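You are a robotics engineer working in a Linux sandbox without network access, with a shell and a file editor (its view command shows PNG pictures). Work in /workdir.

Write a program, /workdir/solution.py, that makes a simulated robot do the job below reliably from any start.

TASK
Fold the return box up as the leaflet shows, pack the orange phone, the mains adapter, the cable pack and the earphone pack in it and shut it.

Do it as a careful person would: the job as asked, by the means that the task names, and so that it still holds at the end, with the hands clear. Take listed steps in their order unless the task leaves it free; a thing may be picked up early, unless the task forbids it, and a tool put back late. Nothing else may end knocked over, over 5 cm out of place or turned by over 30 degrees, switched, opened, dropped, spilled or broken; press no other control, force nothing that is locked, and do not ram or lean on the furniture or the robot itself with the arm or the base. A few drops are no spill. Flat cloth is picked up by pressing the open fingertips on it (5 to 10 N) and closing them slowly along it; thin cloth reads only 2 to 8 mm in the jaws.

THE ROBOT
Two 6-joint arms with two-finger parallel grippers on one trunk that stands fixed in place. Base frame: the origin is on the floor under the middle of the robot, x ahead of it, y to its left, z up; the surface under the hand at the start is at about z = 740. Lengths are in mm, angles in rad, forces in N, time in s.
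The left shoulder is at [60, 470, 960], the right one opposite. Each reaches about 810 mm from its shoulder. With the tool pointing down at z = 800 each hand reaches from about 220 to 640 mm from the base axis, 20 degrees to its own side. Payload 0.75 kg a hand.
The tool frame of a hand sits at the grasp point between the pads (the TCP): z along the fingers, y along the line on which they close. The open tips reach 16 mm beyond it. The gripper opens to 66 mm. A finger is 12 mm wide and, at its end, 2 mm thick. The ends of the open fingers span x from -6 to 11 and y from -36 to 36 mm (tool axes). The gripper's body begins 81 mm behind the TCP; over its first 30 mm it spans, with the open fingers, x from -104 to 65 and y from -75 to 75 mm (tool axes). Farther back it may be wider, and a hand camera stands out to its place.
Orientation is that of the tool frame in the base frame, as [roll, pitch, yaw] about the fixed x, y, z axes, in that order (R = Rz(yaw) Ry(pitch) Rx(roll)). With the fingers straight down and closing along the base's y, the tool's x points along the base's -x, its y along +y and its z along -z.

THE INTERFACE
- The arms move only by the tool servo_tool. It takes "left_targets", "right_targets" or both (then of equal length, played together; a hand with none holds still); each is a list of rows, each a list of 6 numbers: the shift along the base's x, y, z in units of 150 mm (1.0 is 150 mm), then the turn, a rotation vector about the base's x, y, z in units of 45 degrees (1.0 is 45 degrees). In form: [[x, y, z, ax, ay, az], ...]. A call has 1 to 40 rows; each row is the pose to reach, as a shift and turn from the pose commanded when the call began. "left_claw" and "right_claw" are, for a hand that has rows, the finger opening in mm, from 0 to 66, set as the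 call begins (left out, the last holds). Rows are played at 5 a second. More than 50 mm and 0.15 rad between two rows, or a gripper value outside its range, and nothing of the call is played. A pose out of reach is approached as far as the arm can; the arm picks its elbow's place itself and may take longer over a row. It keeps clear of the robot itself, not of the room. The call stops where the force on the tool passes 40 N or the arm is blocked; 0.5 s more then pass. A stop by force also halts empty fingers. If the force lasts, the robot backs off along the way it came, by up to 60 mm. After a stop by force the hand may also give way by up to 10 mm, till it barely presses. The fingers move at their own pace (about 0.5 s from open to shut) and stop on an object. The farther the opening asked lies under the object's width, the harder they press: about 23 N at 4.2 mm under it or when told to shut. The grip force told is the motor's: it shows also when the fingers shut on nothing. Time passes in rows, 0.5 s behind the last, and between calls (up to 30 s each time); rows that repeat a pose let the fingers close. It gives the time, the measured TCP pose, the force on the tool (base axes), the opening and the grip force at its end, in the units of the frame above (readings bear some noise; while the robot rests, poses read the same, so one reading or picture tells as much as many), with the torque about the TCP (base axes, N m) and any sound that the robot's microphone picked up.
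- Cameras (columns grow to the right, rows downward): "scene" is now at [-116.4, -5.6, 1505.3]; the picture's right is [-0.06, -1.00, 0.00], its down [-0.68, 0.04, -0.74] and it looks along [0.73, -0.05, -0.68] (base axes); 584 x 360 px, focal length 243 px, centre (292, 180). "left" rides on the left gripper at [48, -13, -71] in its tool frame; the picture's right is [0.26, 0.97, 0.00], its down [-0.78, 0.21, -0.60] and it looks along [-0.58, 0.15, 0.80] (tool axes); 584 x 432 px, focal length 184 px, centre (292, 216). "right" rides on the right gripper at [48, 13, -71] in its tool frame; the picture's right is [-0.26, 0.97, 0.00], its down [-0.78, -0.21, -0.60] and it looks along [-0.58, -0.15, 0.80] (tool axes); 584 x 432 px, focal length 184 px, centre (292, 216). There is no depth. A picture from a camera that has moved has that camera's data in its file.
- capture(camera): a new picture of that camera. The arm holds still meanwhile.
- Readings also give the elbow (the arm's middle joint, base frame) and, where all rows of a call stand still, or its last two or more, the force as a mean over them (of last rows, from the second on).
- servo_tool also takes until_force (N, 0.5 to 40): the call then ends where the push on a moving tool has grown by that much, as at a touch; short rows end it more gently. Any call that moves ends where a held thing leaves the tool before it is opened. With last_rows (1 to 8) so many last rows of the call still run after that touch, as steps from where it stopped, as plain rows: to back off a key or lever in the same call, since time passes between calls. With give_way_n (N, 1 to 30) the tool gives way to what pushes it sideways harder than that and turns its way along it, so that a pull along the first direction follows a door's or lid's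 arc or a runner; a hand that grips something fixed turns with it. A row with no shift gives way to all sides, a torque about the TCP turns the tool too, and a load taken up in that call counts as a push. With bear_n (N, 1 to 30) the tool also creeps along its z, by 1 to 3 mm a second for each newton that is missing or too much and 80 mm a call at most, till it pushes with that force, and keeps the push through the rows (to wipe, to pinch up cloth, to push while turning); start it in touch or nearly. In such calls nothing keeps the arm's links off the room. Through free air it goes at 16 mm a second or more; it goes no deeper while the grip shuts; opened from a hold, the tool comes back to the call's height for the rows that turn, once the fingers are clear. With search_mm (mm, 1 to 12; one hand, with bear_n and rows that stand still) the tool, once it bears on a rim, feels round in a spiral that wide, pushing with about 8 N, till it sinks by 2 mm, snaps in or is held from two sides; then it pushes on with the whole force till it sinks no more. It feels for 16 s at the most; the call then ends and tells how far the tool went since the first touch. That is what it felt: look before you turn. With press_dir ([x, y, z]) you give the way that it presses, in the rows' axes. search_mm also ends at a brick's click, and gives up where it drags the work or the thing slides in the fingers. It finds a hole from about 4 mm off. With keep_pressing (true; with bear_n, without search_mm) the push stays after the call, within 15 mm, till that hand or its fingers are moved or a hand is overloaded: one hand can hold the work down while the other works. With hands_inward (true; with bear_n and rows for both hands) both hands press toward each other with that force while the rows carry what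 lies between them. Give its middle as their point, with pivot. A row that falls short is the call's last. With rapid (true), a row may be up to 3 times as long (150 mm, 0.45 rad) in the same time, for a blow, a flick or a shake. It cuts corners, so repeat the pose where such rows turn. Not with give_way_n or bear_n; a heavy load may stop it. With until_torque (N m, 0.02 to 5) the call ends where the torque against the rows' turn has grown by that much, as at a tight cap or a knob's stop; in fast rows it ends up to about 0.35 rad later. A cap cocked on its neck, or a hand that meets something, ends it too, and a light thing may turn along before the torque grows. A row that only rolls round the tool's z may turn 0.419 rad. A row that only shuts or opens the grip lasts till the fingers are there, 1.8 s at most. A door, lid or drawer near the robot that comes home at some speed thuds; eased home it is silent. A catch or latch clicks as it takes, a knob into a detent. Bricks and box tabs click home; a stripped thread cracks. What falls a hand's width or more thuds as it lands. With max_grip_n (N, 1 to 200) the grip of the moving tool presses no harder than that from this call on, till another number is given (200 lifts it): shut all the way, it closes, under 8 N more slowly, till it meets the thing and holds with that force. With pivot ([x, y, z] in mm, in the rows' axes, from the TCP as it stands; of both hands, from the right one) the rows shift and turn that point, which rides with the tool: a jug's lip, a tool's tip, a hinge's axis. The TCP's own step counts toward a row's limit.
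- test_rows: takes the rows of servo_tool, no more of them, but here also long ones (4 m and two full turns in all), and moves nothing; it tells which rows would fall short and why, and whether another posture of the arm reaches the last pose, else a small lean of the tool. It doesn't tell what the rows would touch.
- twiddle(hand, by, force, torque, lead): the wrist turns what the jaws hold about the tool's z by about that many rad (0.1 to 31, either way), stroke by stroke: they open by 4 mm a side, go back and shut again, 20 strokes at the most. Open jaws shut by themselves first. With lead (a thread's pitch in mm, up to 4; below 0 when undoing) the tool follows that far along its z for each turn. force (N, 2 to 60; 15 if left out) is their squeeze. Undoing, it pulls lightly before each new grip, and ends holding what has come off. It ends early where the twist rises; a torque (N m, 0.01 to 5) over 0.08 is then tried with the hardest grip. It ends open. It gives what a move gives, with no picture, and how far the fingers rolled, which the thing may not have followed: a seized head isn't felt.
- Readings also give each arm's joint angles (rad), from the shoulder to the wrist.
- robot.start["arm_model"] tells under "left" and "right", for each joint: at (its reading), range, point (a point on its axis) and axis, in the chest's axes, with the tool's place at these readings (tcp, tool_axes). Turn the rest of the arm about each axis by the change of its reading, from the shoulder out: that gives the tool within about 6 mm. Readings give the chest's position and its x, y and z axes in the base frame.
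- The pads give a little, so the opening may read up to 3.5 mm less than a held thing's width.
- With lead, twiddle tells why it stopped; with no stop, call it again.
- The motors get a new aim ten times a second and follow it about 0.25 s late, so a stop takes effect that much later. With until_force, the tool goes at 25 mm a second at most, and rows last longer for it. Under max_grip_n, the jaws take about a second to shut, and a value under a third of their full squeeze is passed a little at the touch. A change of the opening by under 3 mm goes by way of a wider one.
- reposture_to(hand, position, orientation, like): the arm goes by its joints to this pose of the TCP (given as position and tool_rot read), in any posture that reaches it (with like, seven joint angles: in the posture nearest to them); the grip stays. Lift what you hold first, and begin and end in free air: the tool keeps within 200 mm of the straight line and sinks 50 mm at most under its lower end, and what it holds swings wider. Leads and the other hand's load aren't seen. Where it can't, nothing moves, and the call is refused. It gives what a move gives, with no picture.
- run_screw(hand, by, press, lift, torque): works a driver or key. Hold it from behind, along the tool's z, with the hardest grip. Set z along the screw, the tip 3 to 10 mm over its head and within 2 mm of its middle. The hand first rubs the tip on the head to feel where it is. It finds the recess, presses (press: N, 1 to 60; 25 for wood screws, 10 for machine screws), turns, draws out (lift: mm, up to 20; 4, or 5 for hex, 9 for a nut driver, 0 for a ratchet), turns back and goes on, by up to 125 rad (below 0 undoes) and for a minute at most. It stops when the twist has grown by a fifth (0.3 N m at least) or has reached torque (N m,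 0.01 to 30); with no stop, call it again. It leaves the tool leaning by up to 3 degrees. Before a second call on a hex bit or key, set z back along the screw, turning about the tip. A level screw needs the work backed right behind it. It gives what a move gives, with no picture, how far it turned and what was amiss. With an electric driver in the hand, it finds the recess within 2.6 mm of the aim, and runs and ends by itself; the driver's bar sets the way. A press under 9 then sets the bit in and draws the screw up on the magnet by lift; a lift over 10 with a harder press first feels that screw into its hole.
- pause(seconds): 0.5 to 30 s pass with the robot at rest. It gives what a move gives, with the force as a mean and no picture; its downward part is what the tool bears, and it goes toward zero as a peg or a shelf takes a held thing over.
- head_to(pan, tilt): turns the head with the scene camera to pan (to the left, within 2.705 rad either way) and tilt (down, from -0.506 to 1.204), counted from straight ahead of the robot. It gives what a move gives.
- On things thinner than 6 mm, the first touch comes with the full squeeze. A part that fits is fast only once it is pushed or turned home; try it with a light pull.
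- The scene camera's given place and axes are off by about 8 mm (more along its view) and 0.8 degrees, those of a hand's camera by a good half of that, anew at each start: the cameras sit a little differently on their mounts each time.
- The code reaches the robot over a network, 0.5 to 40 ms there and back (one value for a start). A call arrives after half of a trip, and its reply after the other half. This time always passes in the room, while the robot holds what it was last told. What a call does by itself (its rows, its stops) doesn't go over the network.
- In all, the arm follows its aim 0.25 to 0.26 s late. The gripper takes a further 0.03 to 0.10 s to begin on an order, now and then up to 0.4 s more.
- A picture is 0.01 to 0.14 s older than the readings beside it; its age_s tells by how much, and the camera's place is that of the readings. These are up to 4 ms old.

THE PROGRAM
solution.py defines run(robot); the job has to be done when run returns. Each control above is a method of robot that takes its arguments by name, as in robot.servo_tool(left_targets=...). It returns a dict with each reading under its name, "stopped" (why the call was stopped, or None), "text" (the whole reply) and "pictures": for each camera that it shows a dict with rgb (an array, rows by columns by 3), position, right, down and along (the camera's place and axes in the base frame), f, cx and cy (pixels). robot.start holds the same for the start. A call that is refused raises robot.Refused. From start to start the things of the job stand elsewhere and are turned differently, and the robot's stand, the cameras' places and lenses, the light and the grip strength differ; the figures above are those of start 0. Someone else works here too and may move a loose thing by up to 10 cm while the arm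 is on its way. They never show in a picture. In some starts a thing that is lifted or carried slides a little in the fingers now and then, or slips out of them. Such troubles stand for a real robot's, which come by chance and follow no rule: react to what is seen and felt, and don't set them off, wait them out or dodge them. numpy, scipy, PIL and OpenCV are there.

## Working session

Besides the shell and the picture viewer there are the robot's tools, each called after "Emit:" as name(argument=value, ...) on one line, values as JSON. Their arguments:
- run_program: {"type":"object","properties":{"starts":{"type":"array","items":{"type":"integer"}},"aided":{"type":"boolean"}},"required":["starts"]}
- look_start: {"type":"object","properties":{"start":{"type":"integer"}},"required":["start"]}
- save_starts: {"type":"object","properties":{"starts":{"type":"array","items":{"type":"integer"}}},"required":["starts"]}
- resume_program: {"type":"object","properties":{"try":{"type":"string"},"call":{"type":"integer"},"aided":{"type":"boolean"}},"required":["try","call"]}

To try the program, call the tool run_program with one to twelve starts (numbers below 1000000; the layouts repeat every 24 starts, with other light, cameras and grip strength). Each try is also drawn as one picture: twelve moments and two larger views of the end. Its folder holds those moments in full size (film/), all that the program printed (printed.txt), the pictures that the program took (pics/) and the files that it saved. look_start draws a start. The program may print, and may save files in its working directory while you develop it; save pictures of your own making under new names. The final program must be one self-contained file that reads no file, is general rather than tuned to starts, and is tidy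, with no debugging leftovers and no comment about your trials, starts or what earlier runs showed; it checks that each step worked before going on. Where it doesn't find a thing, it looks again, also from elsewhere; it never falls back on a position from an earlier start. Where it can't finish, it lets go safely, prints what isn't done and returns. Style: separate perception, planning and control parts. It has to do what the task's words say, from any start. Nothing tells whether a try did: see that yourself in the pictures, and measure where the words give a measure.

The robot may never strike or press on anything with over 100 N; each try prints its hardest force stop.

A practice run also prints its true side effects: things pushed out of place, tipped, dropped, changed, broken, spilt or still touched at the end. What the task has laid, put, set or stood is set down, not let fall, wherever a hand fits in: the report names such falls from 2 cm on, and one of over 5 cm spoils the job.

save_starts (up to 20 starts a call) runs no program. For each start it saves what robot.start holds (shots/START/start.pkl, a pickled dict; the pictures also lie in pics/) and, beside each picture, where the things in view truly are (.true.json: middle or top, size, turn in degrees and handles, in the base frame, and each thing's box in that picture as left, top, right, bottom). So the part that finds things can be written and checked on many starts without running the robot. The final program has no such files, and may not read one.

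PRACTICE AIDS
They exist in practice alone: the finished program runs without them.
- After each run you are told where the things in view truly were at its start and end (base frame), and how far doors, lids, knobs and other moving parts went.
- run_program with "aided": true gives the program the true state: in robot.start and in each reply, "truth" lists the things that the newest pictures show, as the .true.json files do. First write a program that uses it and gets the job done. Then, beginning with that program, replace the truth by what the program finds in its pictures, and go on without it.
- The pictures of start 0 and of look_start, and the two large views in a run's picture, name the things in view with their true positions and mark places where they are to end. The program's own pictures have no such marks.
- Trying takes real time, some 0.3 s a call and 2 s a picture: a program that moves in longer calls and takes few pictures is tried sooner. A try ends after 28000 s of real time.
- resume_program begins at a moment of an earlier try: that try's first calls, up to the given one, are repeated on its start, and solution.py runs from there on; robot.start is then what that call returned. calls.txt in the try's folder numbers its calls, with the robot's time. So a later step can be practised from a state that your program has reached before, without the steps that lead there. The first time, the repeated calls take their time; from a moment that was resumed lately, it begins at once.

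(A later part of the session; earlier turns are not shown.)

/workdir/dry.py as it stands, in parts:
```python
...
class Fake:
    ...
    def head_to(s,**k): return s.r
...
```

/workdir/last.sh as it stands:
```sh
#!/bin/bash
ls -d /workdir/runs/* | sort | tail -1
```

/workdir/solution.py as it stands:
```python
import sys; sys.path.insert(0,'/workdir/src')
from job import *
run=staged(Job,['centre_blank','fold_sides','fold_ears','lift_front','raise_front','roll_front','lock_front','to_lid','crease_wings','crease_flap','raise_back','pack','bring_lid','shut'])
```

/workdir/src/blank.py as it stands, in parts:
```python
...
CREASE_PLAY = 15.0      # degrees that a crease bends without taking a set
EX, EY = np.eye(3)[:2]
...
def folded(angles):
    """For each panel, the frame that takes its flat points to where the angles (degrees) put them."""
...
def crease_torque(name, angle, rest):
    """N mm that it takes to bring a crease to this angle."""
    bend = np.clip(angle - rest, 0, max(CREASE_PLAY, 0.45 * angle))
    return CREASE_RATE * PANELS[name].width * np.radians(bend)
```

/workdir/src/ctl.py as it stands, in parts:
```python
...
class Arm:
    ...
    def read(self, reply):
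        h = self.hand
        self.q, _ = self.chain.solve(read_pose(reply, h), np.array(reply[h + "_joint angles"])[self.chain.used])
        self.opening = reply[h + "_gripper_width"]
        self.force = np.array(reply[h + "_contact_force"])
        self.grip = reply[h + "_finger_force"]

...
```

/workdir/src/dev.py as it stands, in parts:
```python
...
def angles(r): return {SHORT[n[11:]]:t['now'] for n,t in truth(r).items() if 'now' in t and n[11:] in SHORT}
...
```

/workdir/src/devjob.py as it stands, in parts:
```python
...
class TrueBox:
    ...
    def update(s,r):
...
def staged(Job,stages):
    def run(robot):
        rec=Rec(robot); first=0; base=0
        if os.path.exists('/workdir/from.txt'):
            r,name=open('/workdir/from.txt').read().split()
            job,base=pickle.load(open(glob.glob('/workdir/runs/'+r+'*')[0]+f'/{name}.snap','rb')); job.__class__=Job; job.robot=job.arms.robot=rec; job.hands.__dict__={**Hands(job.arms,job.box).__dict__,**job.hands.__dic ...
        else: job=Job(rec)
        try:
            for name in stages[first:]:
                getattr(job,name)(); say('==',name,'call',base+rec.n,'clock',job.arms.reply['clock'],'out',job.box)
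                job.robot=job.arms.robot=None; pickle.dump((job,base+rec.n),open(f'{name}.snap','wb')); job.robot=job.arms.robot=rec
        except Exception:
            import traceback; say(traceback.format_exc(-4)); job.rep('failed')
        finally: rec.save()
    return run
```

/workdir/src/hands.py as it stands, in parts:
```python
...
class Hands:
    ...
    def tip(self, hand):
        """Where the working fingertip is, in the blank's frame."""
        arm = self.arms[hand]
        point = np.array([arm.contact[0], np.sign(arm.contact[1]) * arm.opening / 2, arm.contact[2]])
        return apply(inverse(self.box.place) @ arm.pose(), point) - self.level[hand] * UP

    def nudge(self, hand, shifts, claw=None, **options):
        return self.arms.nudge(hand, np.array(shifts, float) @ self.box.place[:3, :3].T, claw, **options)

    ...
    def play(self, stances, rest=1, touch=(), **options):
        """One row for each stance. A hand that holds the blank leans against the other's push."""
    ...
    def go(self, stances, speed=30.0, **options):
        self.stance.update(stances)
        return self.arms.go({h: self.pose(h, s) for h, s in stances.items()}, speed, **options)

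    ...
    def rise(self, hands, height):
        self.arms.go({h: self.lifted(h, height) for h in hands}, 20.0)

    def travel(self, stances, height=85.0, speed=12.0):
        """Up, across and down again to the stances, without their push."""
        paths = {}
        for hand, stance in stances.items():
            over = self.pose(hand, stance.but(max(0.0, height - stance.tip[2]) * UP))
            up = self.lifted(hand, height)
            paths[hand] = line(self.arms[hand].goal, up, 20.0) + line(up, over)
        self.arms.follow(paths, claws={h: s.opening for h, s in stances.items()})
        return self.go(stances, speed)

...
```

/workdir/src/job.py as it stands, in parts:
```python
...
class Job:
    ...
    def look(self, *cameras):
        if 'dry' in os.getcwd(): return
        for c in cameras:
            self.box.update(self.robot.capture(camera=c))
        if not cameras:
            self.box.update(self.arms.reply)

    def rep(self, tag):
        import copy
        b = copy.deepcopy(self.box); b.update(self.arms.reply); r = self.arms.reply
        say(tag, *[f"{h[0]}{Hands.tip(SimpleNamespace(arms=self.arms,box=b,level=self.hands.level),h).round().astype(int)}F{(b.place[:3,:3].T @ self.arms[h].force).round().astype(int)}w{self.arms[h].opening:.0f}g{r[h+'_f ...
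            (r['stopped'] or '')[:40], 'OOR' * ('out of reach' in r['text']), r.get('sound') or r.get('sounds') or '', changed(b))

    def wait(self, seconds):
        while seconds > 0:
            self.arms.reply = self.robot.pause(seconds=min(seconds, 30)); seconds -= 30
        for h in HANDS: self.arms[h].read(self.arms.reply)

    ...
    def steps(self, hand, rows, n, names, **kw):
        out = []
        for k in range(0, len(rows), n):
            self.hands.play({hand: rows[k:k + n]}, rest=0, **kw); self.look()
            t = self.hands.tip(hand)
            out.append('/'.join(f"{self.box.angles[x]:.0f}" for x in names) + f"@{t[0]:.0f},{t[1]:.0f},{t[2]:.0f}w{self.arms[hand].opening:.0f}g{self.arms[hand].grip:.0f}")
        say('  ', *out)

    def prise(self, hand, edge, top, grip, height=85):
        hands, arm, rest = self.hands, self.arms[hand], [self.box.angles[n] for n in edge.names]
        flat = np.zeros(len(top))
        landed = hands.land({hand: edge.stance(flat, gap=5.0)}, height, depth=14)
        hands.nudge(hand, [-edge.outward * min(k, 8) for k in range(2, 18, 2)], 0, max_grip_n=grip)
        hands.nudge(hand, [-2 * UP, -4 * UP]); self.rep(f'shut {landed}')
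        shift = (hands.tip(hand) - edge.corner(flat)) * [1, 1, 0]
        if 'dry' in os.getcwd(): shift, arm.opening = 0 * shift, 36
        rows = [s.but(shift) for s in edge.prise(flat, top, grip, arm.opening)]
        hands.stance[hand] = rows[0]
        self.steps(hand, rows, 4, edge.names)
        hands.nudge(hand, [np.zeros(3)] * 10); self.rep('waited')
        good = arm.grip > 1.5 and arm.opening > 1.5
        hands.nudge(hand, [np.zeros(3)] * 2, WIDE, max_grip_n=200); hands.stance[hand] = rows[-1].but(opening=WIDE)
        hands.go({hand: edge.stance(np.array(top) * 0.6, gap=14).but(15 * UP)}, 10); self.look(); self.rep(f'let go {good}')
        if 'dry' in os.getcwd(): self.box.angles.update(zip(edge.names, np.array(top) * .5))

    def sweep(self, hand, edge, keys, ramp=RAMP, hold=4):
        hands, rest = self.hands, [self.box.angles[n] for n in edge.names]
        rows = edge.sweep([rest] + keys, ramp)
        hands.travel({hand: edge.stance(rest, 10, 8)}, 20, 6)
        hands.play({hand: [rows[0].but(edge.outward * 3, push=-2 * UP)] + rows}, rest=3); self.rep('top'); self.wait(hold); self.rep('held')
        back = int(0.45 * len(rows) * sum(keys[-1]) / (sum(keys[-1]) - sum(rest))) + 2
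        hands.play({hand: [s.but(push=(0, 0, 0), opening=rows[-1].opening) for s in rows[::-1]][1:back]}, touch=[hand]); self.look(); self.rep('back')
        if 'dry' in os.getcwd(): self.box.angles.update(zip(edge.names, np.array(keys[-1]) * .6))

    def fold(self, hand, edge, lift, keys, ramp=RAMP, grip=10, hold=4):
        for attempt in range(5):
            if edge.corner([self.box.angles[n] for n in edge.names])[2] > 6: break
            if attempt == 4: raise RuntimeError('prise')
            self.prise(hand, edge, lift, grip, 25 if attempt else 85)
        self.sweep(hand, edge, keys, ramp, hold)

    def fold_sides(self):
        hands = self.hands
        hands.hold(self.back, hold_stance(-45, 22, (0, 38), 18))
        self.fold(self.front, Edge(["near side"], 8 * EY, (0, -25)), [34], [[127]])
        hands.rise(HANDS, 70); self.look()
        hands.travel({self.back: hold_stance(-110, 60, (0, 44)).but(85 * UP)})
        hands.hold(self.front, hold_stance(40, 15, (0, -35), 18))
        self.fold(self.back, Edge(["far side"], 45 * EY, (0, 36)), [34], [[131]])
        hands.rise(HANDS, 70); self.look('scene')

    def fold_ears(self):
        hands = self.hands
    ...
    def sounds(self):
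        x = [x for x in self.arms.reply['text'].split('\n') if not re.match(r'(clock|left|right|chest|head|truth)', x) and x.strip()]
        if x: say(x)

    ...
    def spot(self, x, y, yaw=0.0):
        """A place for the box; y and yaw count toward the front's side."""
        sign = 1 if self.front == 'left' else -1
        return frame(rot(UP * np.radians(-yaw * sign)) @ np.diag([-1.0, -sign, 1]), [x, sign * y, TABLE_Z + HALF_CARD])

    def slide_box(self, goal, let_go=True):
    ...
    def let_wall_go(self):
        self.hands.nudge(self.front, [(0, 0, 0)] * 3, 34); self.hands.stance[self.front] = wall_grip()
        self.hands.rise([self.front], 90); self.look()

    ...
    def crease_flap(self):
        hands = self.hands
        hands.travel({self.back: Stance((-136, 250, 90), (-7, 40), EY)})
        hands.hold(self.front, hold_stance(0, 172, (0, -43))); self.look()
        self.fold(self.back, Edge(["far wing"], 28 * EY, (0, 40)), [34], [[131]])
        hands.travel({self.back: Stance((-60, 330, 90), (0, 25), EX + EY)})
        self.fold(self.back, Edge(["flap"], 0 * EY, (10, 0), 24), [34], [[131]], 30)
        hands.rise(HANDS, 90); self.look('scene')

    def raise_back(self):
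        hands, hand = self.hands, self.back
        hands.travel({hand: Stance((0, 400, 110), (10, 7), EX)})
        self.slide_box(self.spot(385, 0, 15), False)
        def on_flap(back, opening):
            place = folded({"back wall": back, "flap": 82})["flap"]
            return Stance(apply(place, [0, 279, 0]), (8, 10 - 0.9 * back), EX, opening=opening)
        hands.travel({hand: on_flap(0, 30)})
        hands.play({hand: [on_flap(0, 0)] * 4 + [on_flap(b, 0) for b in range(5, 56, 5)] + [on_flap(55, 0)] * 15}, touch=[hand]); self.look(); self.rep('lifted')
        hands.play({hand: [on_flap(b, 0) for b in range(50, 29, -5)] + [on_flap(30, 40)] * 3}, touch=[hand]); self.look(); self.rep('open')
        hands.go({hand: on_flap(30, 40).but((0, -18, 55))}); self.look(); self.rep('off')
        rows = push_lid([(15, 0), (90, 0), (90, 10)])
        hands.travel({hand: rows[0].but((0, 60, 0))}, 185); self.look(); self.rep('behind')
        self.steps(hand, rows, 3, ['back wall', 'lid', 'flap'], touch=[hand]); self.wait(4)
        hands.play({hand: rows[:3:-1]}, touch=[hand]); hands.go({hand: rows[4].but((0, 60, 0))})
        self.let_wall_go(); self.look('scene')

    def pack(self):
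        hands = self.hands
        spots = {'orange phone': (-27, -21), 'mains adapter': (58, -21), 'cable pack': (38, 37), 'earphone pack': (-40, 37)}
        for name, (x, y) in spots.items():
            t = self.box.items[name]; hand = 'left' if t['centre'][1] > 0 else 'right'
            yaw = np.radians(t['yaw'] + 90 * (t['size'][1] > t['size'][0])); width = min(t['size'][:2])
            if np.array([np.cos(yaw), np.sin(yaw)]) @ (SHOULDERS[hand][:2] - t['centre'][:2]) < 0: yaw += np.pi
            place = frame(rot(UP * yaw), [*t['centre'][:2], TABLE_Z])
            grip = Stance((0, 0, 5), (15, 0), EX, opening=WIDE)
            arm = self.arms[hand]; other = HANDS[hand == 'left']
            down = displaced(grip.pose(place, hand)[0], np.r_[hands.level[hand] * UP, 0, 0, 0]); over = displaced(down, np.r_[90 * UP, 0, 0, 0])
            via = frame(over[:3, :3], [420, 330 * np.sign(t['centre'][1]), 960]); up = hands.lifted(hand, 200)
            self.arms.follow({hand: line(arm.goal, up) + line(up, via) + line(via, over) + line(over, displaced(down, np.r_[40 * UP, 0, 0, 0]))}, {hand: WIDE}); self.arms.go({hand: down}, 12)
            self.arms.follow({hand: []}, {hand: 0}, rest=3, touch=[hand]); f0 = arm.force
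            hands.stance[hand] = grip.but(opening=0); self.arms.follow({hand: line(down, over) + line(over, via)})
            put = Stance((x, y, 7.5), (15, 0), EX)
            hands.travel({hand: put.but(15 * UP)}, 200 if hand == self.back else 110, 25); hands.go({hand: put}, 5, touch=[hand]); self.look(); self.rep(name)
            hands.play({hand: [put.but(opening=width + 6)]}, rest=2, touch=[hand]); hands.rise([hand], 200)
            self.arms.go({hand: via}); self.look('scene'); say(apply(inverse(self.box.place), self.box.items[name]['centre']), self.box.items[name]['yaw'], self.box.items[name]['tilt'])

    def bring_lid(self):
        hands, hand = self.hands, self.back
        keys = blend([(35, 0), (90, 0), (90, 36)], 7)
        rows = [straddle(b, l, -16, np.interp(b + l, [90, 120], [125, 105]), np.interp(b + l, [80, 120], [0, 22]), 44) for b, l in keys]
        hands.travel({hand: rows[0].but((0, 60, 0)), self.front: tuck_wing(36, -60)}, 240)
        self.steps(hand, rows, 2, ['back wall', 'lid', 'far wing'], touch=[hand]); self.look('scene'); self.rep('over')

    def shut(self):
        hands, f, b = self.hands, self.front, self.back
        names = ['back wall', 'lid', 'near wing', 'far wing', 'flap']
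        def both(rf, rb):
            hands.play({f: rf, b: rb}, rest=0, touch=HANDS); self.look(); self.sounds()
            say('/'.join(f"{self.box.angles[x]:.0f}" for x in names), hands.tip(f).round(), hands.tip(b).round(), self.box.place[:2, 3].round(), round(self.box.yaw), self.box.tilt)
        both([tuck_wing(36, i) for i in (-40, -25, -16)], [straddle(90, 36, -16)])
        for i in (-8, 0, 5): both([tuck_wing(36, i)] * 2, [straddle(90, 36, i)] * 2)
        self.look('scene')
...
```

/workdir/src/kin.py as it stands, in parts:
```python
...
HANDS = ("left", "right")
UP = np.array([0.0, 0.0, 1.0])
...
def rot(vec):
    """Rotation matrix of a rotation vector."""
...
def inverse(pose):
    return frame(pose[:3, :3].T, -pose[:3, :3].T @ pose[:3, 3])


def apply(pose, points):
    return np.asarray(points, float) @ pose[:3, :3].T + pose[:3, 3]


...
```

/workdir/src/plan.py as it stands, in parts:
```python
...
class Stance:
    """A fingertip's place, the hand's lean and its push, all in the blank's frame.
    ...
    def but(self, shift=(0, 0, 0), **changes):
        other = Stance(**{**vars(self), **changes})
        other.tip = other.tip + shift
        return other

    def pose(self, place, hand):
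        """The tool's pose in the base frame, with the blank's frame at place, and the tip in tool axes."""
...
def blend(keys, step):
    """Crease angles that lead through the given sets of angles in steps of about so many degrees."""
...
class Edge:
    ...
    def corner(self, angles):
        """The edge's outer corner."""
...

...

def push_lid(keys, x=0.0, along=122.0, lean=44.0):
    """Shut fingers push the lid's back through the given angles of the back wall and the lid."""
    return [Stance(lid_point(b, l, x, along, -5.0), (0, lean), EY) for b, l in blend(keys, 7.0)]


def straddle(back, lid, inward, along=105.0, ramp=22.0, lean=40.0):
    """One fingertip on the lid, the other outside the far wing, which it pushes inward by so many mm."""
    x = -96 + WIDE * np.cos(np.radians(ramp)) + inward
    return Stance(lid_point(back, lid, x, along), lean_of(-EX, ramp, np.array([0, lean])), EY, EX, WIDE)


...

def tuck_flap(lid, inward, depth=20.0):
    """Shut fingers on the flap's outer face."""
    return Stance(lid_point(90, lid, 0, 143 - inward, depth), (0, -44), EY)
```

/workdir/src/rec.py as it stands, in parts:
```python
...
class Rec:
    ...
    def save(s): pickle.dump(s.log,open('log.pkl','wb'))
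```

```bash
cd /workdir; cat > /tmp/p.py <<'E'
import pickle,sys,glob,numpy as np,re
sys.path.insert(0,'/workdir/src'); from devjob import *
run=sorted(glob.glob('/workdir/runs/*'))[-1] if sys.argv[1]=='-' else glob.glob('/workdir/runs/'+sys.argv[1]+'*')[0]
l=pickle.load(open(run+'/log.pkl','rb')); a,b=int(sys.argv[2]),int(sys.argv[3]); h=sys.argv[4]; name=sys.argv[5]; B=TrueBox()
arm=Arm(pickle.load(open('/workdir/shots/0/start.pkl','rb')),h); arm.offsets=OFF0[h]; P=PANELS[name]
for i,(n,k,r) in enumerate(l):
    B.update(r)
    if a<=i<=b and n=='servo_tool':
        arm.read(r); T=inverse(B.place)@arm.pose(); s=np.sign(T[:3,1]@P.outward); t=apply(T,[4-5*np.sign(T[2,0]),s*arm.opening/2,16])
        rel=apply(inverse(folded(B.angles)[name]),t)-P.hinge
        print(i,len(k[h+'_targets']),f"{B.angles[name]:.1f} tip{t} rel r{rel@P.outward-P.length:.1f} n{rel[2]:.1f} w{arm.opening:.1f} g{arm.grip:.0f} F{(B.place[:3,:3].T@arm.force).round()} ramp{np.degrees(np.arcsin(-s*T[2,1])):.1f}",B.place[:2,3])
E
python /tmp/p.py 061 49 67 left 'near wing';  python /tmp/p.py 061 84 100 left 'near wing'
```

```text
49 4 0.2 tip[139.1 191.3   5.5] rel r3.1 n5.3 w65.9 g0 F[  6. -11.   5.] ramp7.2 [406.8 130. ]
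50 1 0.2 tip[139.7 192.4   4. ] rel r3.7 n3.8 w65.9 g0 F[ 2. -5.  3.] ramp7.1 [406.8 130. ]
51 1 0.2 tip[140.8 192.1   1.5] rel r4.8 n1.3 w65.9 g0 F[ 2. -4.  3.] ramp6.9 [406.8 130. ]
52 1 0.2 tip[141.4 191.2  -1.2] rel r5.4 n-1.4 w65.9 g0 F[ 4. -7.  4.] ramp6.7 [406.8 130. ]
53 1 0.2 tip[140.1 192.8  -2.1] rel r4.1 n-2.3 w65.9 g0 F[ 1. -3.  4.] ramp7.1 [406.8 130. ]
54 1 0.2 tip[140.  192.9  -2.1] rel r4.0 n-2.3 w65.9 g0 F[ 3. -5.  4.] ramp7.1 [406.8 130. ]
55 1 0.2 tip[140.1 193.   -2.9] rel r4.1 n-3.1 w65.9 g0 F[  7. -13.   8.] ramp7.1 [406.8 130. ]
56 1 0.2 tip[140.  193.2  -3. ] rel r4.0 n-3.1 w65.9 g0 F[  6. -11.   9.] ramp7.2 [406.8 130. ]
57 1 0.2 tip[139.2 194.4  -3.3] rel r3.2 n-3.4 w65.9 g0 F[  7. -15.  10.] ramp7.1 [406.8 130. ]
58 8 0.0 tip[134.7 195.1  -3.1] rel r-1.3 n-2.9 w40.6 g5 F[ 15. -16.  14.] ramp6.5 [406.  128.3]
59 2 0.0 tip[135.  195.8  -3.2] rel r-1.0 n-2.9 w33.0 g6 F[ 18. -18.  15.] ramp6.3 [406.1 127.1]
60 4 0.4 tip[134.8 195.7  -2.8] rel r-1.2 n-2.9 w29.4 g8 F[13.  3. -8.] ramp8.1 [405.8 126.1]
61 4 8.7 tip[134.2 196.    3.1] rel r-1.8 n-2.7 w27.5 g8 F[15. -4. -5.] ramp7.7 [403.9 123.2]
62 4 0.1 tip[ 85.9 195.8  20.2] rel r-50.1 n20.4 w0.0 g15 F[-2.  5. -6.] ramp9.9 [403.1 122.8]
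63 4 0.1 tip[ 81.5 195.6  22.9] rel r-54.5 n23.1 w0.0 g18 F[ 3. -2. -6.] ramp9.7 [402.9 122.8]
64 2 0.1 tip[ 80.  196.7  28.5] rel r-55.9 n28.7 w0.0 g19 F[-1.  4. -7.] ramp10.0 [402.9 122.8]
65 10 0.1 tip[ 79.6 196.7  29.6] rel r-56.3 n29.8 w0.0 g18 F[-2.  5. -6.] ramp10.1 [402.9 122.6]
66 2 0.1 tip[112.3 196.3  24.3] rel r-23.7 n24.5 w65.6 g0 F[ 1.  0. -6.] ramp9.8 [402.9 122.4]
67 3 0.1 tip[145.9 193.   27.1] rel r10.0 n27.2 w65.6 g0 F[-6. 14. -6.] ramp7.2 [402.9 122.4]
84 2 0.2 tip[ 79.8 190.8  27. ] rel r-56.1 n27.0 w0.0 g0 F[ 1. -0. -6.] ramp9.7 [400.2 121.1]
85 10 0.2 tip[ 78.5 192.   28.7] rel r-57.4 n28.7 w0.0 g0 F[-1.  3. -4.] ramp9.8 [400.1 121.1]
86 2 0.2 tip[110.6 193.9  24.5] rel r-25.3 n24.5 w65.9 g0 F[-1.  3. -5.] ramp9.8 [400.1 121.1]
87 3 0.2 tip[145.3 193.5  27.6] rel r9.4 n27.6 w65.9 g0 F[-6. 12. -6.] ramp7.6 [400.1 121.1]
88 3 0.2 tip[139.7 192.8  23.1] rel r3.8 n23.2 w65.9 g0 F[  7. -12.   2.] ramp6.9 [400.  121.1]
89 2 0.2 tip[138.5 192.6  20. ] rel r2.6 n20.0 w65.9 g0 F[-3.  4.  4.] ramp7.1 [400.  121.1]
90 4 0.2 tip[141.2 194.2   6.1] rel r5.3 n6.1 w65.9 g0 F[-2.  3.  4.] ramp7.3 [399.7 121.1]
91 1 0.2 tip[141.7 192.1   3.8] rel r5.7 n3.8 w65.9 g0 F[-2.  4.  4.] ramp6.9 [399.7 121.1]
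92 1 0.2 tip[141.8 191.2   1.4] rel r5.8 n1.4 w65.9 g0 F[-0.  1.  4.] ramp6.8 [399.7 121.1]
93 1 0.2 tip[141.4 189.8  -1.6] rel r5.4 n-1.6 w65.9 g0 F[ 4. -6.  4.] ramp6.8 [399.7 121.1]
94 1 0.2 tip[141.3 189.5  -3.2] rel r5.3 n-3.1 w65.9 g0 F[ 4. -7.  4.] ramp6.7 [399.7 121.1]
95 1 0.2 tip[141.  189.9  -3.2] rel r5.0 n-3.1 w65.9 g0 F[  7. -15.   8.] ramp6.7 [399.7 121. ]
96 1 0.2 tip[140.  192.   -3.2] rel r4.0 n-3.1 w65.9 g0 F[ 4. -6.  9.] ramp7.2 [399.5 120.9]
97 1 0.2 tip[139.6 192.5  -3.2] rel r3.6 n-3.1 w65.9 g0 F[  6. -15.  10.] ramp7.2 [399.3 120.9]
98 8 0.1 tip[135.  195.9  -3.2] rel r-1.0 n-3.1 w41.9 g5 F[ 15. -18.  12.] ramp6.3 [398.9 120.7]
99 2 0.1 tip[134.4 195.9  -3.3] rel r-1.6 n-3.1 w38.1 g6 F[ 19. -26.  18.] ramp6.2 [398.2 120. ]
100 4 1.4 tip[134.8 196.4  -2.2] rel r-1.3 n-2.9 w34.6 g8 F[ 8. 11. -7.] ramp7.9 [398. 120.]
```

```bash
cd /workdir; python - <<'E'
s=open('src/blank.py').read()
s=s.replace("bend = np.clip(angle - rest, 0, max(CREASE_PLAY, 0.45 * angle))","bend = np.clip(angle - rest, 0, CREASE_PLAY)")
open('src/blank.py','w').write(s)
s=open('src/hands.py').read()
i=s.index("        paths = {}\n        for hand, stance in stances.items():\n            over"); j=s.index("        return self.go(stances, speed)")
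s=s[:i]+'''        self.rise(stances, height)
        overs = {h: self.pose(h, s.but(max(0.0, height - s.tip[2]) * UP)) for h, s in stances.items()}
        self.arms.go(overs, claws={h: s.opening for h, s in stances.items()})
'''+s[j:]
open('src/hands.py','w').write(s)
s=open('src/job.py').read()
s=s.replace("[34], [[131]])\n        hands.rise(HANDS, 70); self.look('scene')\n\n    def crease_flap","[34], [[175]])\n        hands.rise(HANDS, 70); self.look('scene')\n\n    def crease_flap").replace("(0, 40)), [34], [[131]])","(0, 40)), [34], [[165]])").replace("[34], [[131]], 30)","[34], [[178]], 30)")
s=s.replace("[34], [[127]])","[34], [[138]])").replace("(0, 36)), [34], [[131]])","(0, 36)), [34], [[138]])")
s=s.replace("back = int(0.45 * len(rows)","back = int(0.5 * len(rows)")
s=s.replace("for attempt in range(5):\n            if edge.corner([self.box.angles[n] for n in edge.names])[2] > 6: break\n            if attempt == 4","for attempt in range(8):\n            if edge.corner([self.box.angles[n] for n in edge.names])[2] > 6: break\n            if attempt == 7")
s=s.replace("hands.nudge(hand, [-2 * UP, -4 * UP]); self.rep(f'shut {landed}')","self.rep(f'shut {landed}')")
open('src/job.py','w').write(s)
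s=open('src/devjob.py').read()
s=s.replace("        finally: rec.save()","        finally: rec.save(); robot.head_to(pan=2.0, tilt=-0.5)")
open('src/devjob.py','w').write(s)
E
echo "061 to_lid" > from.txt; python dry.py 0
```

```text
resume at call 297
call 44 gap 28 ['crease_wings', 'fold', 'sweep']
call 45 gap 21 ['crease_wings', 'fold', 'sweep']
call 119 gap 29 ['crease_flap', 'fold', 'sweep']
left min [ 0.3 -0.2  0.7 -2.3 -1.  -2.1] max [1.5 1.1 2.3 1.5 1.4 1.4] last [ 0.5  0.4  1.6 -2.3 -1.   1.4] minabs q4 0.06
right min [ 0.1 -0.4  0.9 -0.5  0.3 -2.8] max [1.1 1.  2.6 1.9 1.9 1.6] last [ 0.7  0.7  1.1  0.6  0.9 -0.7] minabs q4 0.27
232 calls
```

Emit:
resume_program(try="061_start0", call=297, aided=true)

```text
start 0: the program ran to its end; ended at 877 s after 303 calls; force stops 0; side effects: none; picture: runs/062_start0/film.png
truly, at the start (base frame, mm): return box middle [408.0, 26.0, 741.0], turned 165.0 degrees; orange phone middle [404.0, 377.0, 748.0], turned 114.0 degrees; return box inside top [408.0, 24.0, 743.0], turned 165.0 degrees; mains adapter middle [635.0, 276.0, 751.0], turned 11.0 degrees; cable pack middle [383.0, -351.0, 750.0], turned -24.0 degrees; earphone pack middle [629.0, -350.0, 749.0], turned 174.0 degrees; return box right front ear middle [314.0, 154.0, 741.0], turned to -0.0 degrees (shut 90.0, open 0.0); return box right side middle [288.0, 57.0, 741.0], turned to 0.0 degrees (shut 90.0, open 0.0); return box front wall middle [433.0, 122.0, 741.0], turned to -0.0 degrees (shut 90.0, open 0.0); return box wall top middle [440.0, 149.0, 741.0], turned to -0.0 degrees (shut 90.0, open 0.0); return box inner wall middle [447.0, 175.0, 741.0], turned to -0.0 degrees (shut 90.0, open 0.0); return box lid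 middle [359.0, -160.0, 741.0], turned to -0.0 degrees (shut 90.0, open 0.0); return box right lid wing middle [249.0, -134.0, 741.0], turned to 0.0 degrees (shut 90.0, open 0.0); return box lid flap middle [337.0, -246.0, 741.0], turned to 0.0 degrees (shut 90.0, open 0.0); return box right back ear middle [264.0, -38.0, 741.0], turned to 0.0 degrees (shut 90.0, open 0.0); return box back wall middle [383.0, -70.0, 741.0], turned to -0.0 degrees (shut 90.0, open 0.0)
truly, at the end (base frame, mm): return box middle [385.0, 10.0, 741.0], turned 163.0 degrees; orange phone middle [417.0, 19.0, 751.0], turned 72.0 degrees; mains adapter middle [335.0, 47.0, 754.0], turned 74.0 degrees; cable pack middle [341.0, -18.0, 753.0], turned -16.0 degrees; earphone pack middle [413.0, -37.0, 752.0], turned 164.0 degrees; return box left side middle [480.0, -19.0, 766.0], turned to 88.8 degrees (shut 90.0, open 0.0); return box left front ear middle [472.0, 58.0, 767.0], turned to 89.6 degrees (shut 90.0, open 0.0); return box wall top middle [405.0, 78.0, 791.0], turned to 81.3 degrees (shut 90.0, open 0.0); return box inner wall middle [404.0, 74.0, 767.0], turned to 97.8 degrees (shut 90.0, open 0.0); return box front wall middle [406.0, 81.0, 766.0], turned to 89.5 degrees (shut 90.0, open 0.0); return box right side middle [289.0, 38.0, 766.0], turned to 88.8 degrees (shut 90.0, open 0.0); return box left back ear middle [433.0, -84.0, 767.0], turned to 79.4 degrees (shut 90.0, open 0.0); return box lid flap middle [322.0, -202.0, 839.0], turned to 101.3 degrees (shut 90.0, open 0.0); leaflet middle [784.0, -54.0, 873.0], turned -93.0 degrees
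truly, parts that move: return box right front ear turns from 90 (shut) to 0 (open) degrees: -0 at the start, -0 to -0 on the way, -0 at the end; return box right side turns from 90 (shut) to 0 (open) degrees: 0 at the start, 0 to 90.2 on the way, 88.8 at the end; return box front wall turns from 90 (shut) to 0 (open) degrees: -0 at the start, -0 to 90.4 on the way, 89.5 at the end; return box wall top turns from 90 (shut) to 0 (open) degrees: -0 at the start, -0 to 97.8 on the way, 81.3 at the end; return box inner wall turns from 90 (shut) to 0 (open) degrees: -0 at the start, -0 to 101.9 on the way, 97.8 at the end; return box lid turns from 90 (shut) to 0 (open) degrees: -0 at the start, -0.2 to 65.9 on the way, 29.6 at the end; return box right lid wing turns from 90 (shut) to 0 (open) degrees: 0 at the start, 0 to 170.1 on the way, 99.1 at the end; return box lid flap turns from 90 (shut) to 0 (open) degrees: 0 at the start, 0 to 172 on the way, 101.3 at the end
```

```bash
cd /workdir; cat $(./last.sh)/out.txt | cut -c1-330
```

```text
shut [] l[135 196 -4]F[ 14 -14 9]w43g5 r[-61 219 1]F[-3 -4 21]w65g0    [407 128 180] FW90 WT81 IW98 NS89 NFE89 NBE79 FS89 FFE90 FBE81
   4@135,196,-1w35g8 9@134,196,3w34g9 15@134,196,7w33g9 0@78,191,29w0g18 0@77,191,30w0g18
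waited l[ 77 192 31]F[-2 3 -5]w0g18 r[-59 219 1]F[-9 -2 22]w64g0    [407 125 180]
let go False l[147 194 28]F[-6 13 -7]w66g0 r[-60 219 1]F[-9 -2 21]w64g0    [406 125 180]
shut [] l[135 196 -4]F[ 12 -14 10]w42g5 r[-60 219 1]F[-8 0 24]w64g0    [405 125 180]
   6@135,195,0w36g8 10@134,195,3w34g8 1@82,190,25w0g0 1@81,189,27w0g0 1@79,189,29w0g0
waited l[ 78 190 31]F[ 1 -1 -6]w0g0 r[-60 219 1]F[-9 -2 22]w64g0    [405 124 180]
let go False l[147 193 28]F[-7 13 -6]w66g0 r[-60 219 1]F[-8 -1 23]w64g0    [405 124 180]
shut ['left'] l[135 196 -2]F[ 14 -13 12]w42g7 r[-60 219 1]F[-8 -1 23]w64g0    [404 124 180]
   2@135,195,-1w38g8 5@134,195,1w36g9 14@134,195,8w34g8 28@130,195,17w33g9 90@96,195,33w20g2
waited l[ 85 195 35]F[2 5 0]w4g8 r[-60 219 1]F[-8 0 22]w64g0    [403 123 181] NW106
let go True l[145 192 27]F[-7 14 -5]w66g0 r[-60 219 1]F[-9 1 22]w64g0    [403 123 181] NW55
top l[ 65 194 7]F[ 8 -9 7]w66g0 r[-61 220 1]F[ 0 -1 23]w66g0    [403 123 181] NW169
held l[ 65 194 6]F[ 6 -6 5]w66g0 r[-61 220 1]F[ 0 1 23]w66g0    [403 123 181]
back l[104 193 31]F[-9 14 -4]w66g0 r[-61 220 1]F[ 1 0 23]w66g0    [403 123 181] NW99
== crease_wings call 384 clock 528.2 out [404 124 180.9] FW90? WT81 IW98? NS89 NFE89? NBE79 NW99 FS89 FFE90? FBE81
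shut [] l[ -2 174 1]F[ 0 5 26]w66g0 r[-133 220 -2]F[-10 -3 0]w36g5    [405 125 180]
   29@-129,220,17w20g6 17@-95,208,24w0g2 17@-92,208,24w0g2 17@-87,209,20w0g2 17@-85,210,22w0g2
waited l[ -2 173 1]F[11 1 30]w66g0 r[-84 210 22]F[-11 -5 -6]w0g2    [406 125 180] FW17
let go False l[ -1 174 1]F[10 -1 30]w66g1 r[-146 220 27]F[12 6 4]w66g0    [406 125 180]
top l[ -1 174 1]F[-5 8 27]w66g0 r[-66 221 11]F[-3 -1 6]w66g0    [406 125 180] FW160
held l[ -1 173 1]F[-3 8 25]w66g0 r[-65 221 10]F[-3 0 6]w66g0    [406 125 180] FW162
back l[ -1 174 1]F[ 6 -2 28]w66g0 r[-104 219 30]F[12 5 3]w66g0    [406 125 180] FW94
shut ['right'] l[ -2 174 1]F[ 1 0 29]w66g0 r[ -1 301 -2]F[13 20 18]w52g7    [406 126 180]
   0@-2,301,-1w49g8 2@-2,300,0w49g9 10@-1,300,6w49g8 15@-2,299,9w49g10 22@-2,298,14w49g10
waited l[ -2 174 1]F[ 1 -13 31]w66g0 r[ -2 296 19]F[ 4 21 -2]w49g9    [404 127 181] flap29
let go True l[ -1 174 1]F[ 0 -11 29]w66g0 r[ 0 311 26]F[-3 -5 -6]w66g0    [404 127 181] flap8
shut ['right'] l[ -2 175 1]F[ 0 -10 28]w66g0 r[ -2 300 -2]F[17 22 16]w49g7    [403 127 181]
   12@-2,299,1w45g8 20@-2,298,7w44g9 32@-1,294,15w43g8 86@0,263,26w16g3 96@0,258,27w5g8
waited l[ -1 175 1]F[ 1 -11 30]w66g0 r[ 1 259 27]F[ 2 9 -5]w5g8    [403 127 181] flap95
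let go True l[ -1 175 1]F[ 0 -9 28]w66g0 r[ -1 309 28]F[-9 -8 -6]w66g0    [403 127 181] flap52
top l[ -1 174 1]F[ 2 0 28]w66g0 r[ 0 231 6]F[6 5 8]w24g0    [403 127 181] flap172
held l[ -1 174 1]F[ 2 -1 27]w66g0 r[ 0 230 6]F[6 6 9]w24g0    [403 127 181]
back l[ -1 174 1]F[ 1 0 27]w66g0 r[ -1 267 30]F[ 1 2 -6]w24g0    [403 127 181] flap101
== crease_flap call 477 clock 664.9 out [404 126 181.3] FW90? WT81 IW98 flap101 NS89 NFE89? NBE78 NW99 FS89 FFE90? FBE81 FW94
slid l[ -2 -71 23]F[12 -9 1]w9g23 r[-105 254 110]F[3 3 1]w0g18    [382 -0 165]
lifted l[ -1 -63 23]F[ 5 -6 1]w9g23 r[ -2 176 164]F[ 3 14 -1]w2g24    [385 8 164] t2 z745 lid43 flap66
open l[ -1 -70 23]F[ 4 -4 2]w9g23 r[ -1 222 111]F[ -5 -11 -2]w40g0    [383 0 164] lid18 flap81
off l[ -1 -70 23]F[ 4 -4 2]w9g23 r[ -1 211 164]F[-1 1 -7]w40g0    [383 0 164]
behind l[ -1 -70 23]F[ 2 -3 2]w9g23 r[ 0 300 40]F[5 1 6]w0g18    [383 -0 164]
   -0/29/82@0,234,75w0g18 -0/41/82@-1,196,124w0g18 -0/66/82@-2,141,157w0g18 3/26/87@1,71,169w0g18 3/26/87@-1,60,168w0g18
== raise_back call 506 clock 723.2 out [383 -1 164.2] FW90 WT81 IW98 BW3? lid23 flap87 NS89 NFE89? NBE79? NW99 FS89 FFE90 FBE81 FW94
orange phone l[-28 -22 9]F[-3 3 6]w45g23 r[ 1 263 110]F[-2 -3 -4]w0g18    [383 -0 164] BW3 lid23 flap87
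[-27.9 -18.3   9.5] 73.0 0
mains adapter l[ 59 -22 6]F[ 4 -3 3]w37g22 r[ 4 269 111]F[-1 0 -3]w0g18    [385 6 165]
[ 58.8 -21.7  12.5] 74.0 0
cable pack l[ 57 -317 202]F[3 0 0]w44g0 r[37 38 7]F[0 2 6]w44g23    [385 9 163] NBE72
[33.7 38.8 11.5] -17.0 0
earphone pack l[ 57 -317 201]F[1 1 0]w44g0 r[-39 38 8]F[1 5 6]w42g23    [385 9 163] NBE65
[-40.   37.3  10.5] 164.0 0
== pack call 554 clock 826.1 out [385 9 163.1] FW90 WT81 IW98 BW4? lid23 flap87 NS89? NFE89? NBE65? NW99 FS89? FFE90? FBE79 FW94
   5/34/94@-45,206,113w66g0 5/30/94@-49,175,142w66g0 5/30/94@-47,137,163w66g0 5/30/94@-48,97,173w66g0 5/30/94@-48,65,169w66g0 5/30/94@-48,42,156w66g0 5/30/94@-52,24,139w66g0 5/30/94@-51,15,134w66g0
over l[161 -4 114]F[1 0 3]w0g17 r[-51 15 134]F[ 7 10 3]w66g0    [385 10 164] BW5 lid30 flap101 FBE79
== bring_lid call 566 clock 842.1 out [385 10 163.5] FW90 WT81 IW98 BW5 lid30? flap101? NS89 NFE89? NBE65 NW99? FS89 FFE90 FBE79 FW94
5/30/99/94/101 [115.  -6. 115.] [-51.  14. 134.] [385.  10.] 164 0
5/30/99/94/101 [107.  -6. 116.] [-45.  14. 134.] [385.  10.] 164 0
5/30/99/94/101 [ 98.  -5. 115.] [-37.  14. 134.] [385.  10.] 164 0
5/30/99/94/101 [ 92.  -7. 115.] [-31.  14. 135.] [385.  10.] 164 0
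5/30/99/94/101 [ 92. -12. 107.] [-31.   6. 127.] [385.  10.] 164 0
5/30/99/94/101 [ 93. -18.  99.] [-30.  -3. 119.] [385.  10.] 164 0
5/30/99/94/101 [ 93. -22.  90.] [-30. -10. 111.] [385.  10.] 164 0
5/30/99/94/101 [ 94. -24.  79.] [-30. -16. 102.] [385.  10.] 164 0
5/30/99/94/101 [ 94. -27.  69.] [-29. -21.  92.] [385.  10.] 164 0
OOR roached as far as the arm can: row 2 (row 2: the arm would meet the robot's body; short by 5.0 mm and 0.0 rad)
5/30/99/94/101 [108. -29.  72.] [-40. -23.  94.] [385.  10.] 164 0
OOR r as the arm can: row 3 (row 3: the arm can't take that pose from this posture; short by 6.0 mm and 0.017 rad)
OOR r as the arm can: row 1 (row 1: the arm can't take that pose from this posture; short by 13.0 mm and 0.07 rad)
OOR  as the arm can: row 1 (row 1: the arm can't take that pose from this posture; short by 20.0 mm and 0.087 rad)
5/30/99/94/101 [ 90. -85.  82.] [-39. -22.  94.] [385.  10.] 164 0
OOR  as the arm can: row 1 (row 1: the arm can't take that pose from this posture; short by 12.0 mm and 0.035 rad)
5/30/99/94/101 [ 90. -85.  82.] [-39. -22.  94.] [385.  10.] 164 0
5/30/99/94/101 [ 88. -79.  86.] [-39. -22.  94.] [385.  10.] 164 0
5/30/99/94/101 [ 87. -77.  85.] [-39. -22.  95.] [385.  10.] 164 0
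5/30/99/94/101 [ 92. -76.  81.] [-39. -24.  85.] [385.  10.] 164 0
5/30/99/94/101 [ 93. -79.  71.] [-40. -27.  79.] [385.  10.] 164 0
5/30/99/94/101 [ 93. -80.  64.] [-40. -28.  73.] [385.  10.] 164 0
5/30/99/94/101 [ 94. -79.  63.] [-41. -30.  68.] [385.  10.] 164 0
OOR  as the arm can: row 1 (row 1: the arm can't take that pose from this posture; short by 16.0 mm and 0.017 rad)
5/30/99/94/101 [ 94. -82.  66.] [-41. -30.  68.] [385.  10.] 164 0
5/30/99/94/101 [ 94. -83.  66.] [-42. -31.  61.] [385.  10.] 164 0
5/30/99/94/101 [ 95. -83.  66.] [-42. -31.  55.] [385.  10.] 164 0
5/30/99/94/101 [ 95. -83.  66.] [-41. -31.  49.] [385.  10.] 164 0
5/30/99/94/101 [ 95. -83.  66.] [-42. -33.  46.] [385.  10.] 164 0
5/30/99/94/101 [ 95. -83.  66.] [-41. -31.  37.] [385.  10.] 164 0
OOR  as the arm can: row 1 (row 1: the arm can't take that pose from this posture; short by 19.0 mm and 0.017 rad)
end l[ 95 -84 68]F[-5 2 -5]w0g17 r[-40 -29 58]F[ -7 -11 -6]w66g0    [385 10 164]
== shut call 599 clock 874.8 out [385 10 163.5] FW90 WT81 IW98 BW5 lid30? flap101? NS89 NFE89? NBE65 NW99? FS89 FFE90 FBE79 FW94
```

```bash
cd /workdir; python - <<'E'
s=open('src/plan.py').read()
i=s.index("def straddle("); j=s.index("def tuck_flap(")
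s=s[:i]+s[j:]
s=s.replace('''def push_lid(''','''def on_flap(back, flap, opening, pull=0.0):
    """The fingers astride the flap; a pull keeps the lid in line with the back wall."""
    place = folded({"back wall": back, "flap": flap})["flap"]
    tip = apply(place, [0, 276, 0]) + pull * rot([np.radians(back), 0, 0])[:, 1]
    return Stance(tip, (8, 90 - back - flap), EX, opening=opening)


def push_lid(''')
open('src/plan.py','w').write(s)
s=open('src/job.py').read()
i=s.index("    def raise_back(self):"); j=s.index("    def pack(self):")
s=s[:i]+'''    def raise_back(self):
        hands, hand = self.hands, self.back
        hands.travel({hand: Stance((0, 400, 110), (10, 7), EX)})
        self.slide_box(self.spot(390, 0), False)
        flap = self.box.angles['flap']
        hands.travel({hand: on_flap(0, flap, 30)}); self.look(hand)
        keys = blend([(0, flap, 0), (4, flap - 2, 7), (42, flap - 9, 7)], 7)
        rows = [on_flap(b, f, 0, p) for b, f, p in keys]
        hands.play({hand: rows[:1] * 3}, touch=[hand]); self.steps(hand, rows, 3, ['back wall', 'lid', 'flap'], touch=[hand]); self.wait(3)
        hands.play({hand: rows[-2:4:-1] + [on_flap(20, flap, 36)] * 3}, touch=[hand]); self.look(); self.rep('open')
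        hands.go({hand: on_flap(20, flap, 36).but((0, -20, 45))}); self.look(hand); self.rep('off')
        rows = push_lid([(6, 0), (90, 0), (90, 10)])
        hands.travel({hand: rows[0].but((0, 60, 0))}, 150); self.look(hand); self.rep('behind')
        self.steps(hand, rows, 2, ['back wall', 'lid', 'flap'], touch=[hand]); self.wait(4)
        hands.play({hand: rows[:4:-1]}, touch=[hand]); hands.go({hand: rows[5].but((0, 60, 0))})
        self.let_wall_go(); self.look('scene', hand)

'''+s[j:]
s=s.replace("'cable pack': (38, 37), 'earphone pack': (-40, 37)","'cable pack': (36, 35), 'earphone pack': (-38, 35)")
i=s.index("    def bring_lid(self):")
s=s[:i]+'''    def bring_lid(self):
        hands, hand = self.hands, self.back
        rows = push_lid([(35, 0), (90, 0), (90, 30)], along=115)
        hands.travel({hand: rows[0].but((0, 60, 0))}, 240); self.look(hand)
        self.steps(hand, rows, 2, ['back wall', 'lid', 'far wing'], touch=[hand]); self.look('scene'); self.rep('over')

    def shut(self):
        hands, f, b = self.hands, self.front, self.back
        names = ['back wall', 'lid', 'near wing', 'far wing', 'flap']
        for l in (36, 42, 48, 54, 60, 66, 72, 78, 84, 90, 93):
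            hands.play({b: push_lid([(90, l)], along=np.interp(l, [30, 70], [115, 90]), lean=np.interp(l, [30, 70], [44, 25]))}, rest=0, touch=[b]); self.look(); self.sounds()
            say('/'.join(f"{self.box.angles[x]:.0f}" for x in names), hands.tip(b).round(), self.box.place[:2, 3].round(), round(self.box.yaw), self.box.tilt)
        self.wait(4); self.look('scene')
        hands.rise(HANDS, 150); self.wait(5); self.look('scene', f, b); self.rep('end')
'''
open('src/job.py','w').write(s)
E
echo "062 crease_flap" > from.txt; python dry.py 0; tail -2 /tmp/dry/out.txt
```

```text
resume at call 477
left min [ 0.3 -0.   0.6 -0.5  0.4 -1.3] max [1.1 1.1 2.2 0.9 1.4 1.3] last [ 0.3  0.   1.9  0.3  1.1 -1.2] minabs q4 0.35
right min [ 0.1 -0.2  0.9 -0.5  0.4 -2.5] max [1.1 0.9 2.3 1.4 1.7 1.4] last [ 0.9  0.6  1.2  0.3  1.  -0.8] minabs q4 0.36
100 calls
end l[ -20 -203 207]F[ 1 -1 -6]w44g0 r[ 15 109 163]F[ 1 -1 -6]w0g0    [404 126 181]
== shut call 581 clock 664.9 out [390 0 181.3] FW90? WT81 IW98 flap101 NS89 NFE89? NBE78 NW99 FS89 FFE90? FBE81 FW94
```

Emit:
resume_program(try="062_start0", call=477, aided=true)

```text
start 0: the program ran to its end; ended at 870 s after 120 calls; force stops 0; side effects: none; picture: runs/063_start0/film.png
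truly, at the start (base frame, mm): return box middle [408.0, 26.0, 741.0], turned 165.0 degrees; orange phone middle [404.0, 377.0, 748.0], turned 114.0 degrees; return box inside top [408.0, 24.0, 743.0], turned 165.0 degrees; mains adapter middle [635.0, 276.0, 751.0], turned 11.0 degrees; cable pack middle [383.0, -351.0, 750.0], turned -24.0 degrees; earphone pack middle [629.0, -350.0, 749.0], turned 174.0 degrees; return box right front ear middle [314.0, 154.0, 741.0], turned to -0.0 degrees (shut 90.0, open 0.0); return box right side middle [288.0, 57.0, 741.0], turned to 0.0 degrees (shut 90.0, open 0.0); return box front wall middle [433.0, 122.0, 741.0], turned to -0.0 degrees (shut 90.0, open 0.0); return box wall top middle [440.0, 149.0, 741.0], turned to -0.0 degrees (shut 90.0, open 0.0); return box inner wall middle [447.0, 175.0, 741.0], turned to -0.0 degrees (shut 90.0, open 0.0); return box lid middle [359.0, -160.0, 741.0], turned to -0.0 degrees (shut 90.0, open 0.0); return box right lid wing middle [249.0, -134.0, 741.0], turned to 0.0 degrees (shut 90.0, open 0.0); return box lid flap middle [337.0, -246.0, 741.0], turned to 0.0 degrees (shut 90.0, open 0.0); return box right back ear middle [264.0, -38.0, 741.0], turned to 0.0 degrees (shut 90.0, open 0.0); return box back wall middle [383.0, -70.0, 741.0], turned to -0.0 degrees (shut 90.0, open 0.0)
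truly, at the end (base frame, mm): return box middle [387.0, 30.0, 741.0], turned 179.0 degrees; orange phone middle [416.0, 53.0, 751.0], turned 92.0 degrees; return box inside top [387.0, 29.0, 743.0], turned 179.0 degrees; mains adapter middle [330.0, 52.0, 754.0], turned 88.0 degrees; cable pack middle [352.0, -8.0, 753.0], turned -1.0 degrees; earphone pack middle [424.0, -6.0, 752.0], turned 179.0 degrees; return box wall top middle [389.0, 101.0, 791.0], turned to 80.9 degrees (shut 90.0, open 0.0); return box inner wall middle [388.0, 97.0, 767.0], turned to 98.2 degrees (shut 90.0, open 0.0); return box front wall middle [389.0, 105.0, 766.0], turned to 89.5 degrees (shut 90.0, open 0.0); return box left side middle [486.0, 28.0, 766.0], turned to 88.8 degrees (shut 90.0, open 0.0); return box right side middle [287.0, 33.0, 766.0], turned to 88.8 degrees (shut 90.0, open 0.0); return box left back ear middle [457.0, -47.0, 767.0], turned to 80.5 degrees (shut 90.0, open 0.0); return box back wall middle [384.0, -68.0, 744.0], turned to 6.2 degrees (shut 90.0, open 0.0); return box lid middle [382.0, -150.0, 785.0], turned to 27.4 degrees (shut 90.0, open 0.0); return box left lid wing middle [476.0, -145.0, 802.0], turned to 94.1 degrees (shut 90.0, open 0.0); return box lid flap middle [381.0, -193.0, 838.0], turned to 101.3 degrees (shut 90.0, open 0.0)
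truly, parts that move: return box right front ear turns from 90 (shut) to 0 (open) degrees: -0 at the start, -0 to -0 on the way, -0 at the end; return box right side turns from 90 (shut) to 0 (open) degrees: 0 at the start, 0 to 88.9 on the way, 88.8 at the end; return box front wall turns from 90 (shut) to 0 (open) degrees: -0 at the start, -0 to 90.5 on the way, 89.5 at the end; return box wall top turns from 90 (shut) to 0 (open) degrees: -0 at the start, -0 to 81.2 on the way, 80.9 at the end; return box inner wall turns from 90 (shut) to 0 (open) degrees: -0 at the start, -0 to 99.5 on the way, 98.2 at the end; return box lid turns from 90 (shut) to 0 (open) degrees: -0 at the start, -0 to 67.6 on the way, 27.4 at the end; return box right lid wing turns from 90 (shut) to 0 (open) degrees: 0 at the start, 0 to 170.1 on the way, 99.1 at the end; return box lid flap turns from 90 (shut) to 0 (open) degrees: 0 at the start, 0 to 172 on the way, 101.3 at the end
```

```bash
cd /workdir; cat $(./last.sh)/out.txt | cut -c1-330
```

```text
slid l[ -2 -70 24]F[ 8 -12 2]w9g23 r[-29 275 111]F[0 0 0]w0g19    [386 2 180] FW90 WT81 IW99 flap101 NS89 NFE89 NBE78 NW99 FS89 FFE90 FBE81 FW94
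   2/1/98@0,257,27w2g23 2/6/96@-1,248,80w2g22 2/14/93@-0,226,124w2g23 2/24/88@-1,211,140w2g23
open l[ -1 -71 24]F[ 4 -5 1]w9g23 r[ 0 236 76]F[7 9 1]w36g0    [387 -1 179] BW3 lid8 flap94
off l[ -1 -70 24]F[ 3 -4 1]w9g23 r[ 0 224 121]F[ 0 2 -5]w36g0    [387 -0 179]
behind l[ -2 -70 24]F[ 1 -3 1]w9g23 r[ 1 306 12]F[ 8 -1 6]w0g18    [387 -1 179]
   3/12/94@1,254,28w0g18 3/21/94@-0,239,69w0g18 3/28/94@-2,217,101w0g18 20/42/94@-0,182,129w0g18 21/54/94@-2,154,152w0g18 21/68/94@-0,120,165w0g18 4/22/94@-1,79,171w0g18 4/22/94@2,59,169w0g17
== raise_back call 518 clock 726.0 out [387 0 179.4] FW90 WT81 IW98 BW4? lid20 flap92 NS89 NFE89? NBE79? NW99 FS89 FFE90? FBE81 FW94
orange phone l[-27 -21 10]F[ 2 -3 3]w45g23 r[ -1 270 105]F[-3 -1 -4]w0g18    [387 0 179] lid20
[-28.7 -17.5   9.5] 90.0 0
mains adapter l[ 57 -21 8]F[-3 3 3]w37g23 r[ -2 274 107]F[-1 0 -1]w0g18    [387 5 179]
[ 57.6 -21.   12.5] 88.0 0
cable pack l[ -25 -322 205]F[2 1 2]w44g0 r[37 37 8]F[2 5 6]w44g23    [386 8 178] NBE75
[33.5 38.4 11.5] -2.0 0
earphone pack l[ -26 -322 204]F[1 0 0]w44g0 r[-37 34 12]F[ 2 2 10]w42g23    [386 8 178] NBE65
[-38.4  35.7  10.5] 179.0 0
== pack call 566 clock 830.9 out [386 8 177.9] FW90 WT81 IW98 BW4 lid21 flap92 NS89? NFE89? NBE65? NW99 FS89? FFE90? FBE81? FW94
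   6/29/94@2,215,104w0g16 6/27/94@3,178,131w0g16 6/27/94@0,138,150w0g16 6/27/94@2,99,161w0g16 6/27/94@1,68,164w0g16 6/27/94@1,44,161w0g16 6/27/94@1,23,151w0g16
over l[ -30 -300 204]F[0 1 0]w44g0 r[ 1 23 151]F[7 9 2]w0g16    [387 30 179] BW6 lid27 flap101
== bring_lid call 578 clock 846.5 out [387 30 178.7] FW90 WT81 IW98 BW6 lid27 flap101? NS89 NFE89? NBE65 NW99 FS89 FFE90? FBE80 FW94?
6/27/99/94/101 [ -1.  14. 142.] [387.  30.] 179 0
6/27/99/94/101 [ -1.   8. 131.] [387.  30.] 179 0
6/27/99/94/101 [ -1.   2. 122.] [387.  30.] 179 0
6/27/99/94/101 [ -1.  -2. 111.] [387.  30.] 179 0
6/27/99/94/101 [ -0.  -6. 102.] [387.  30.] 179 0
6/27/99/94/101 [-1. -7. 91.] [387.  30.] 179 0
6/27/99/94/101 [-0. -9. 81.] [387.  30.] 179 0
6/27/99/94/101 [  0. -12.  74.] [387.  30.] 179 0
6/27/99/94/101 [ -0. -14.  65.] [387.  30.] 179 0
6/27/99/94/101 [ -0. -15.  55.] [387.  30.] 179 0
6/27/99/94/101 [ -1. -17.  53.] [387.  30.] 179 0
end l[ -25 -301 203]F[-8 2 -1]w44g0 r[ 0 -17 155]F[ 2 -1 -5]w0g16    [387 30 179]
== shut call 596 clock 867.0 out [387 30 178.7] FW90 WT81 IW98 BW6 lid27 flap101? NS89 NFE89? NBE65 NW99? FS89 FFE90? FBE80 FW94
```

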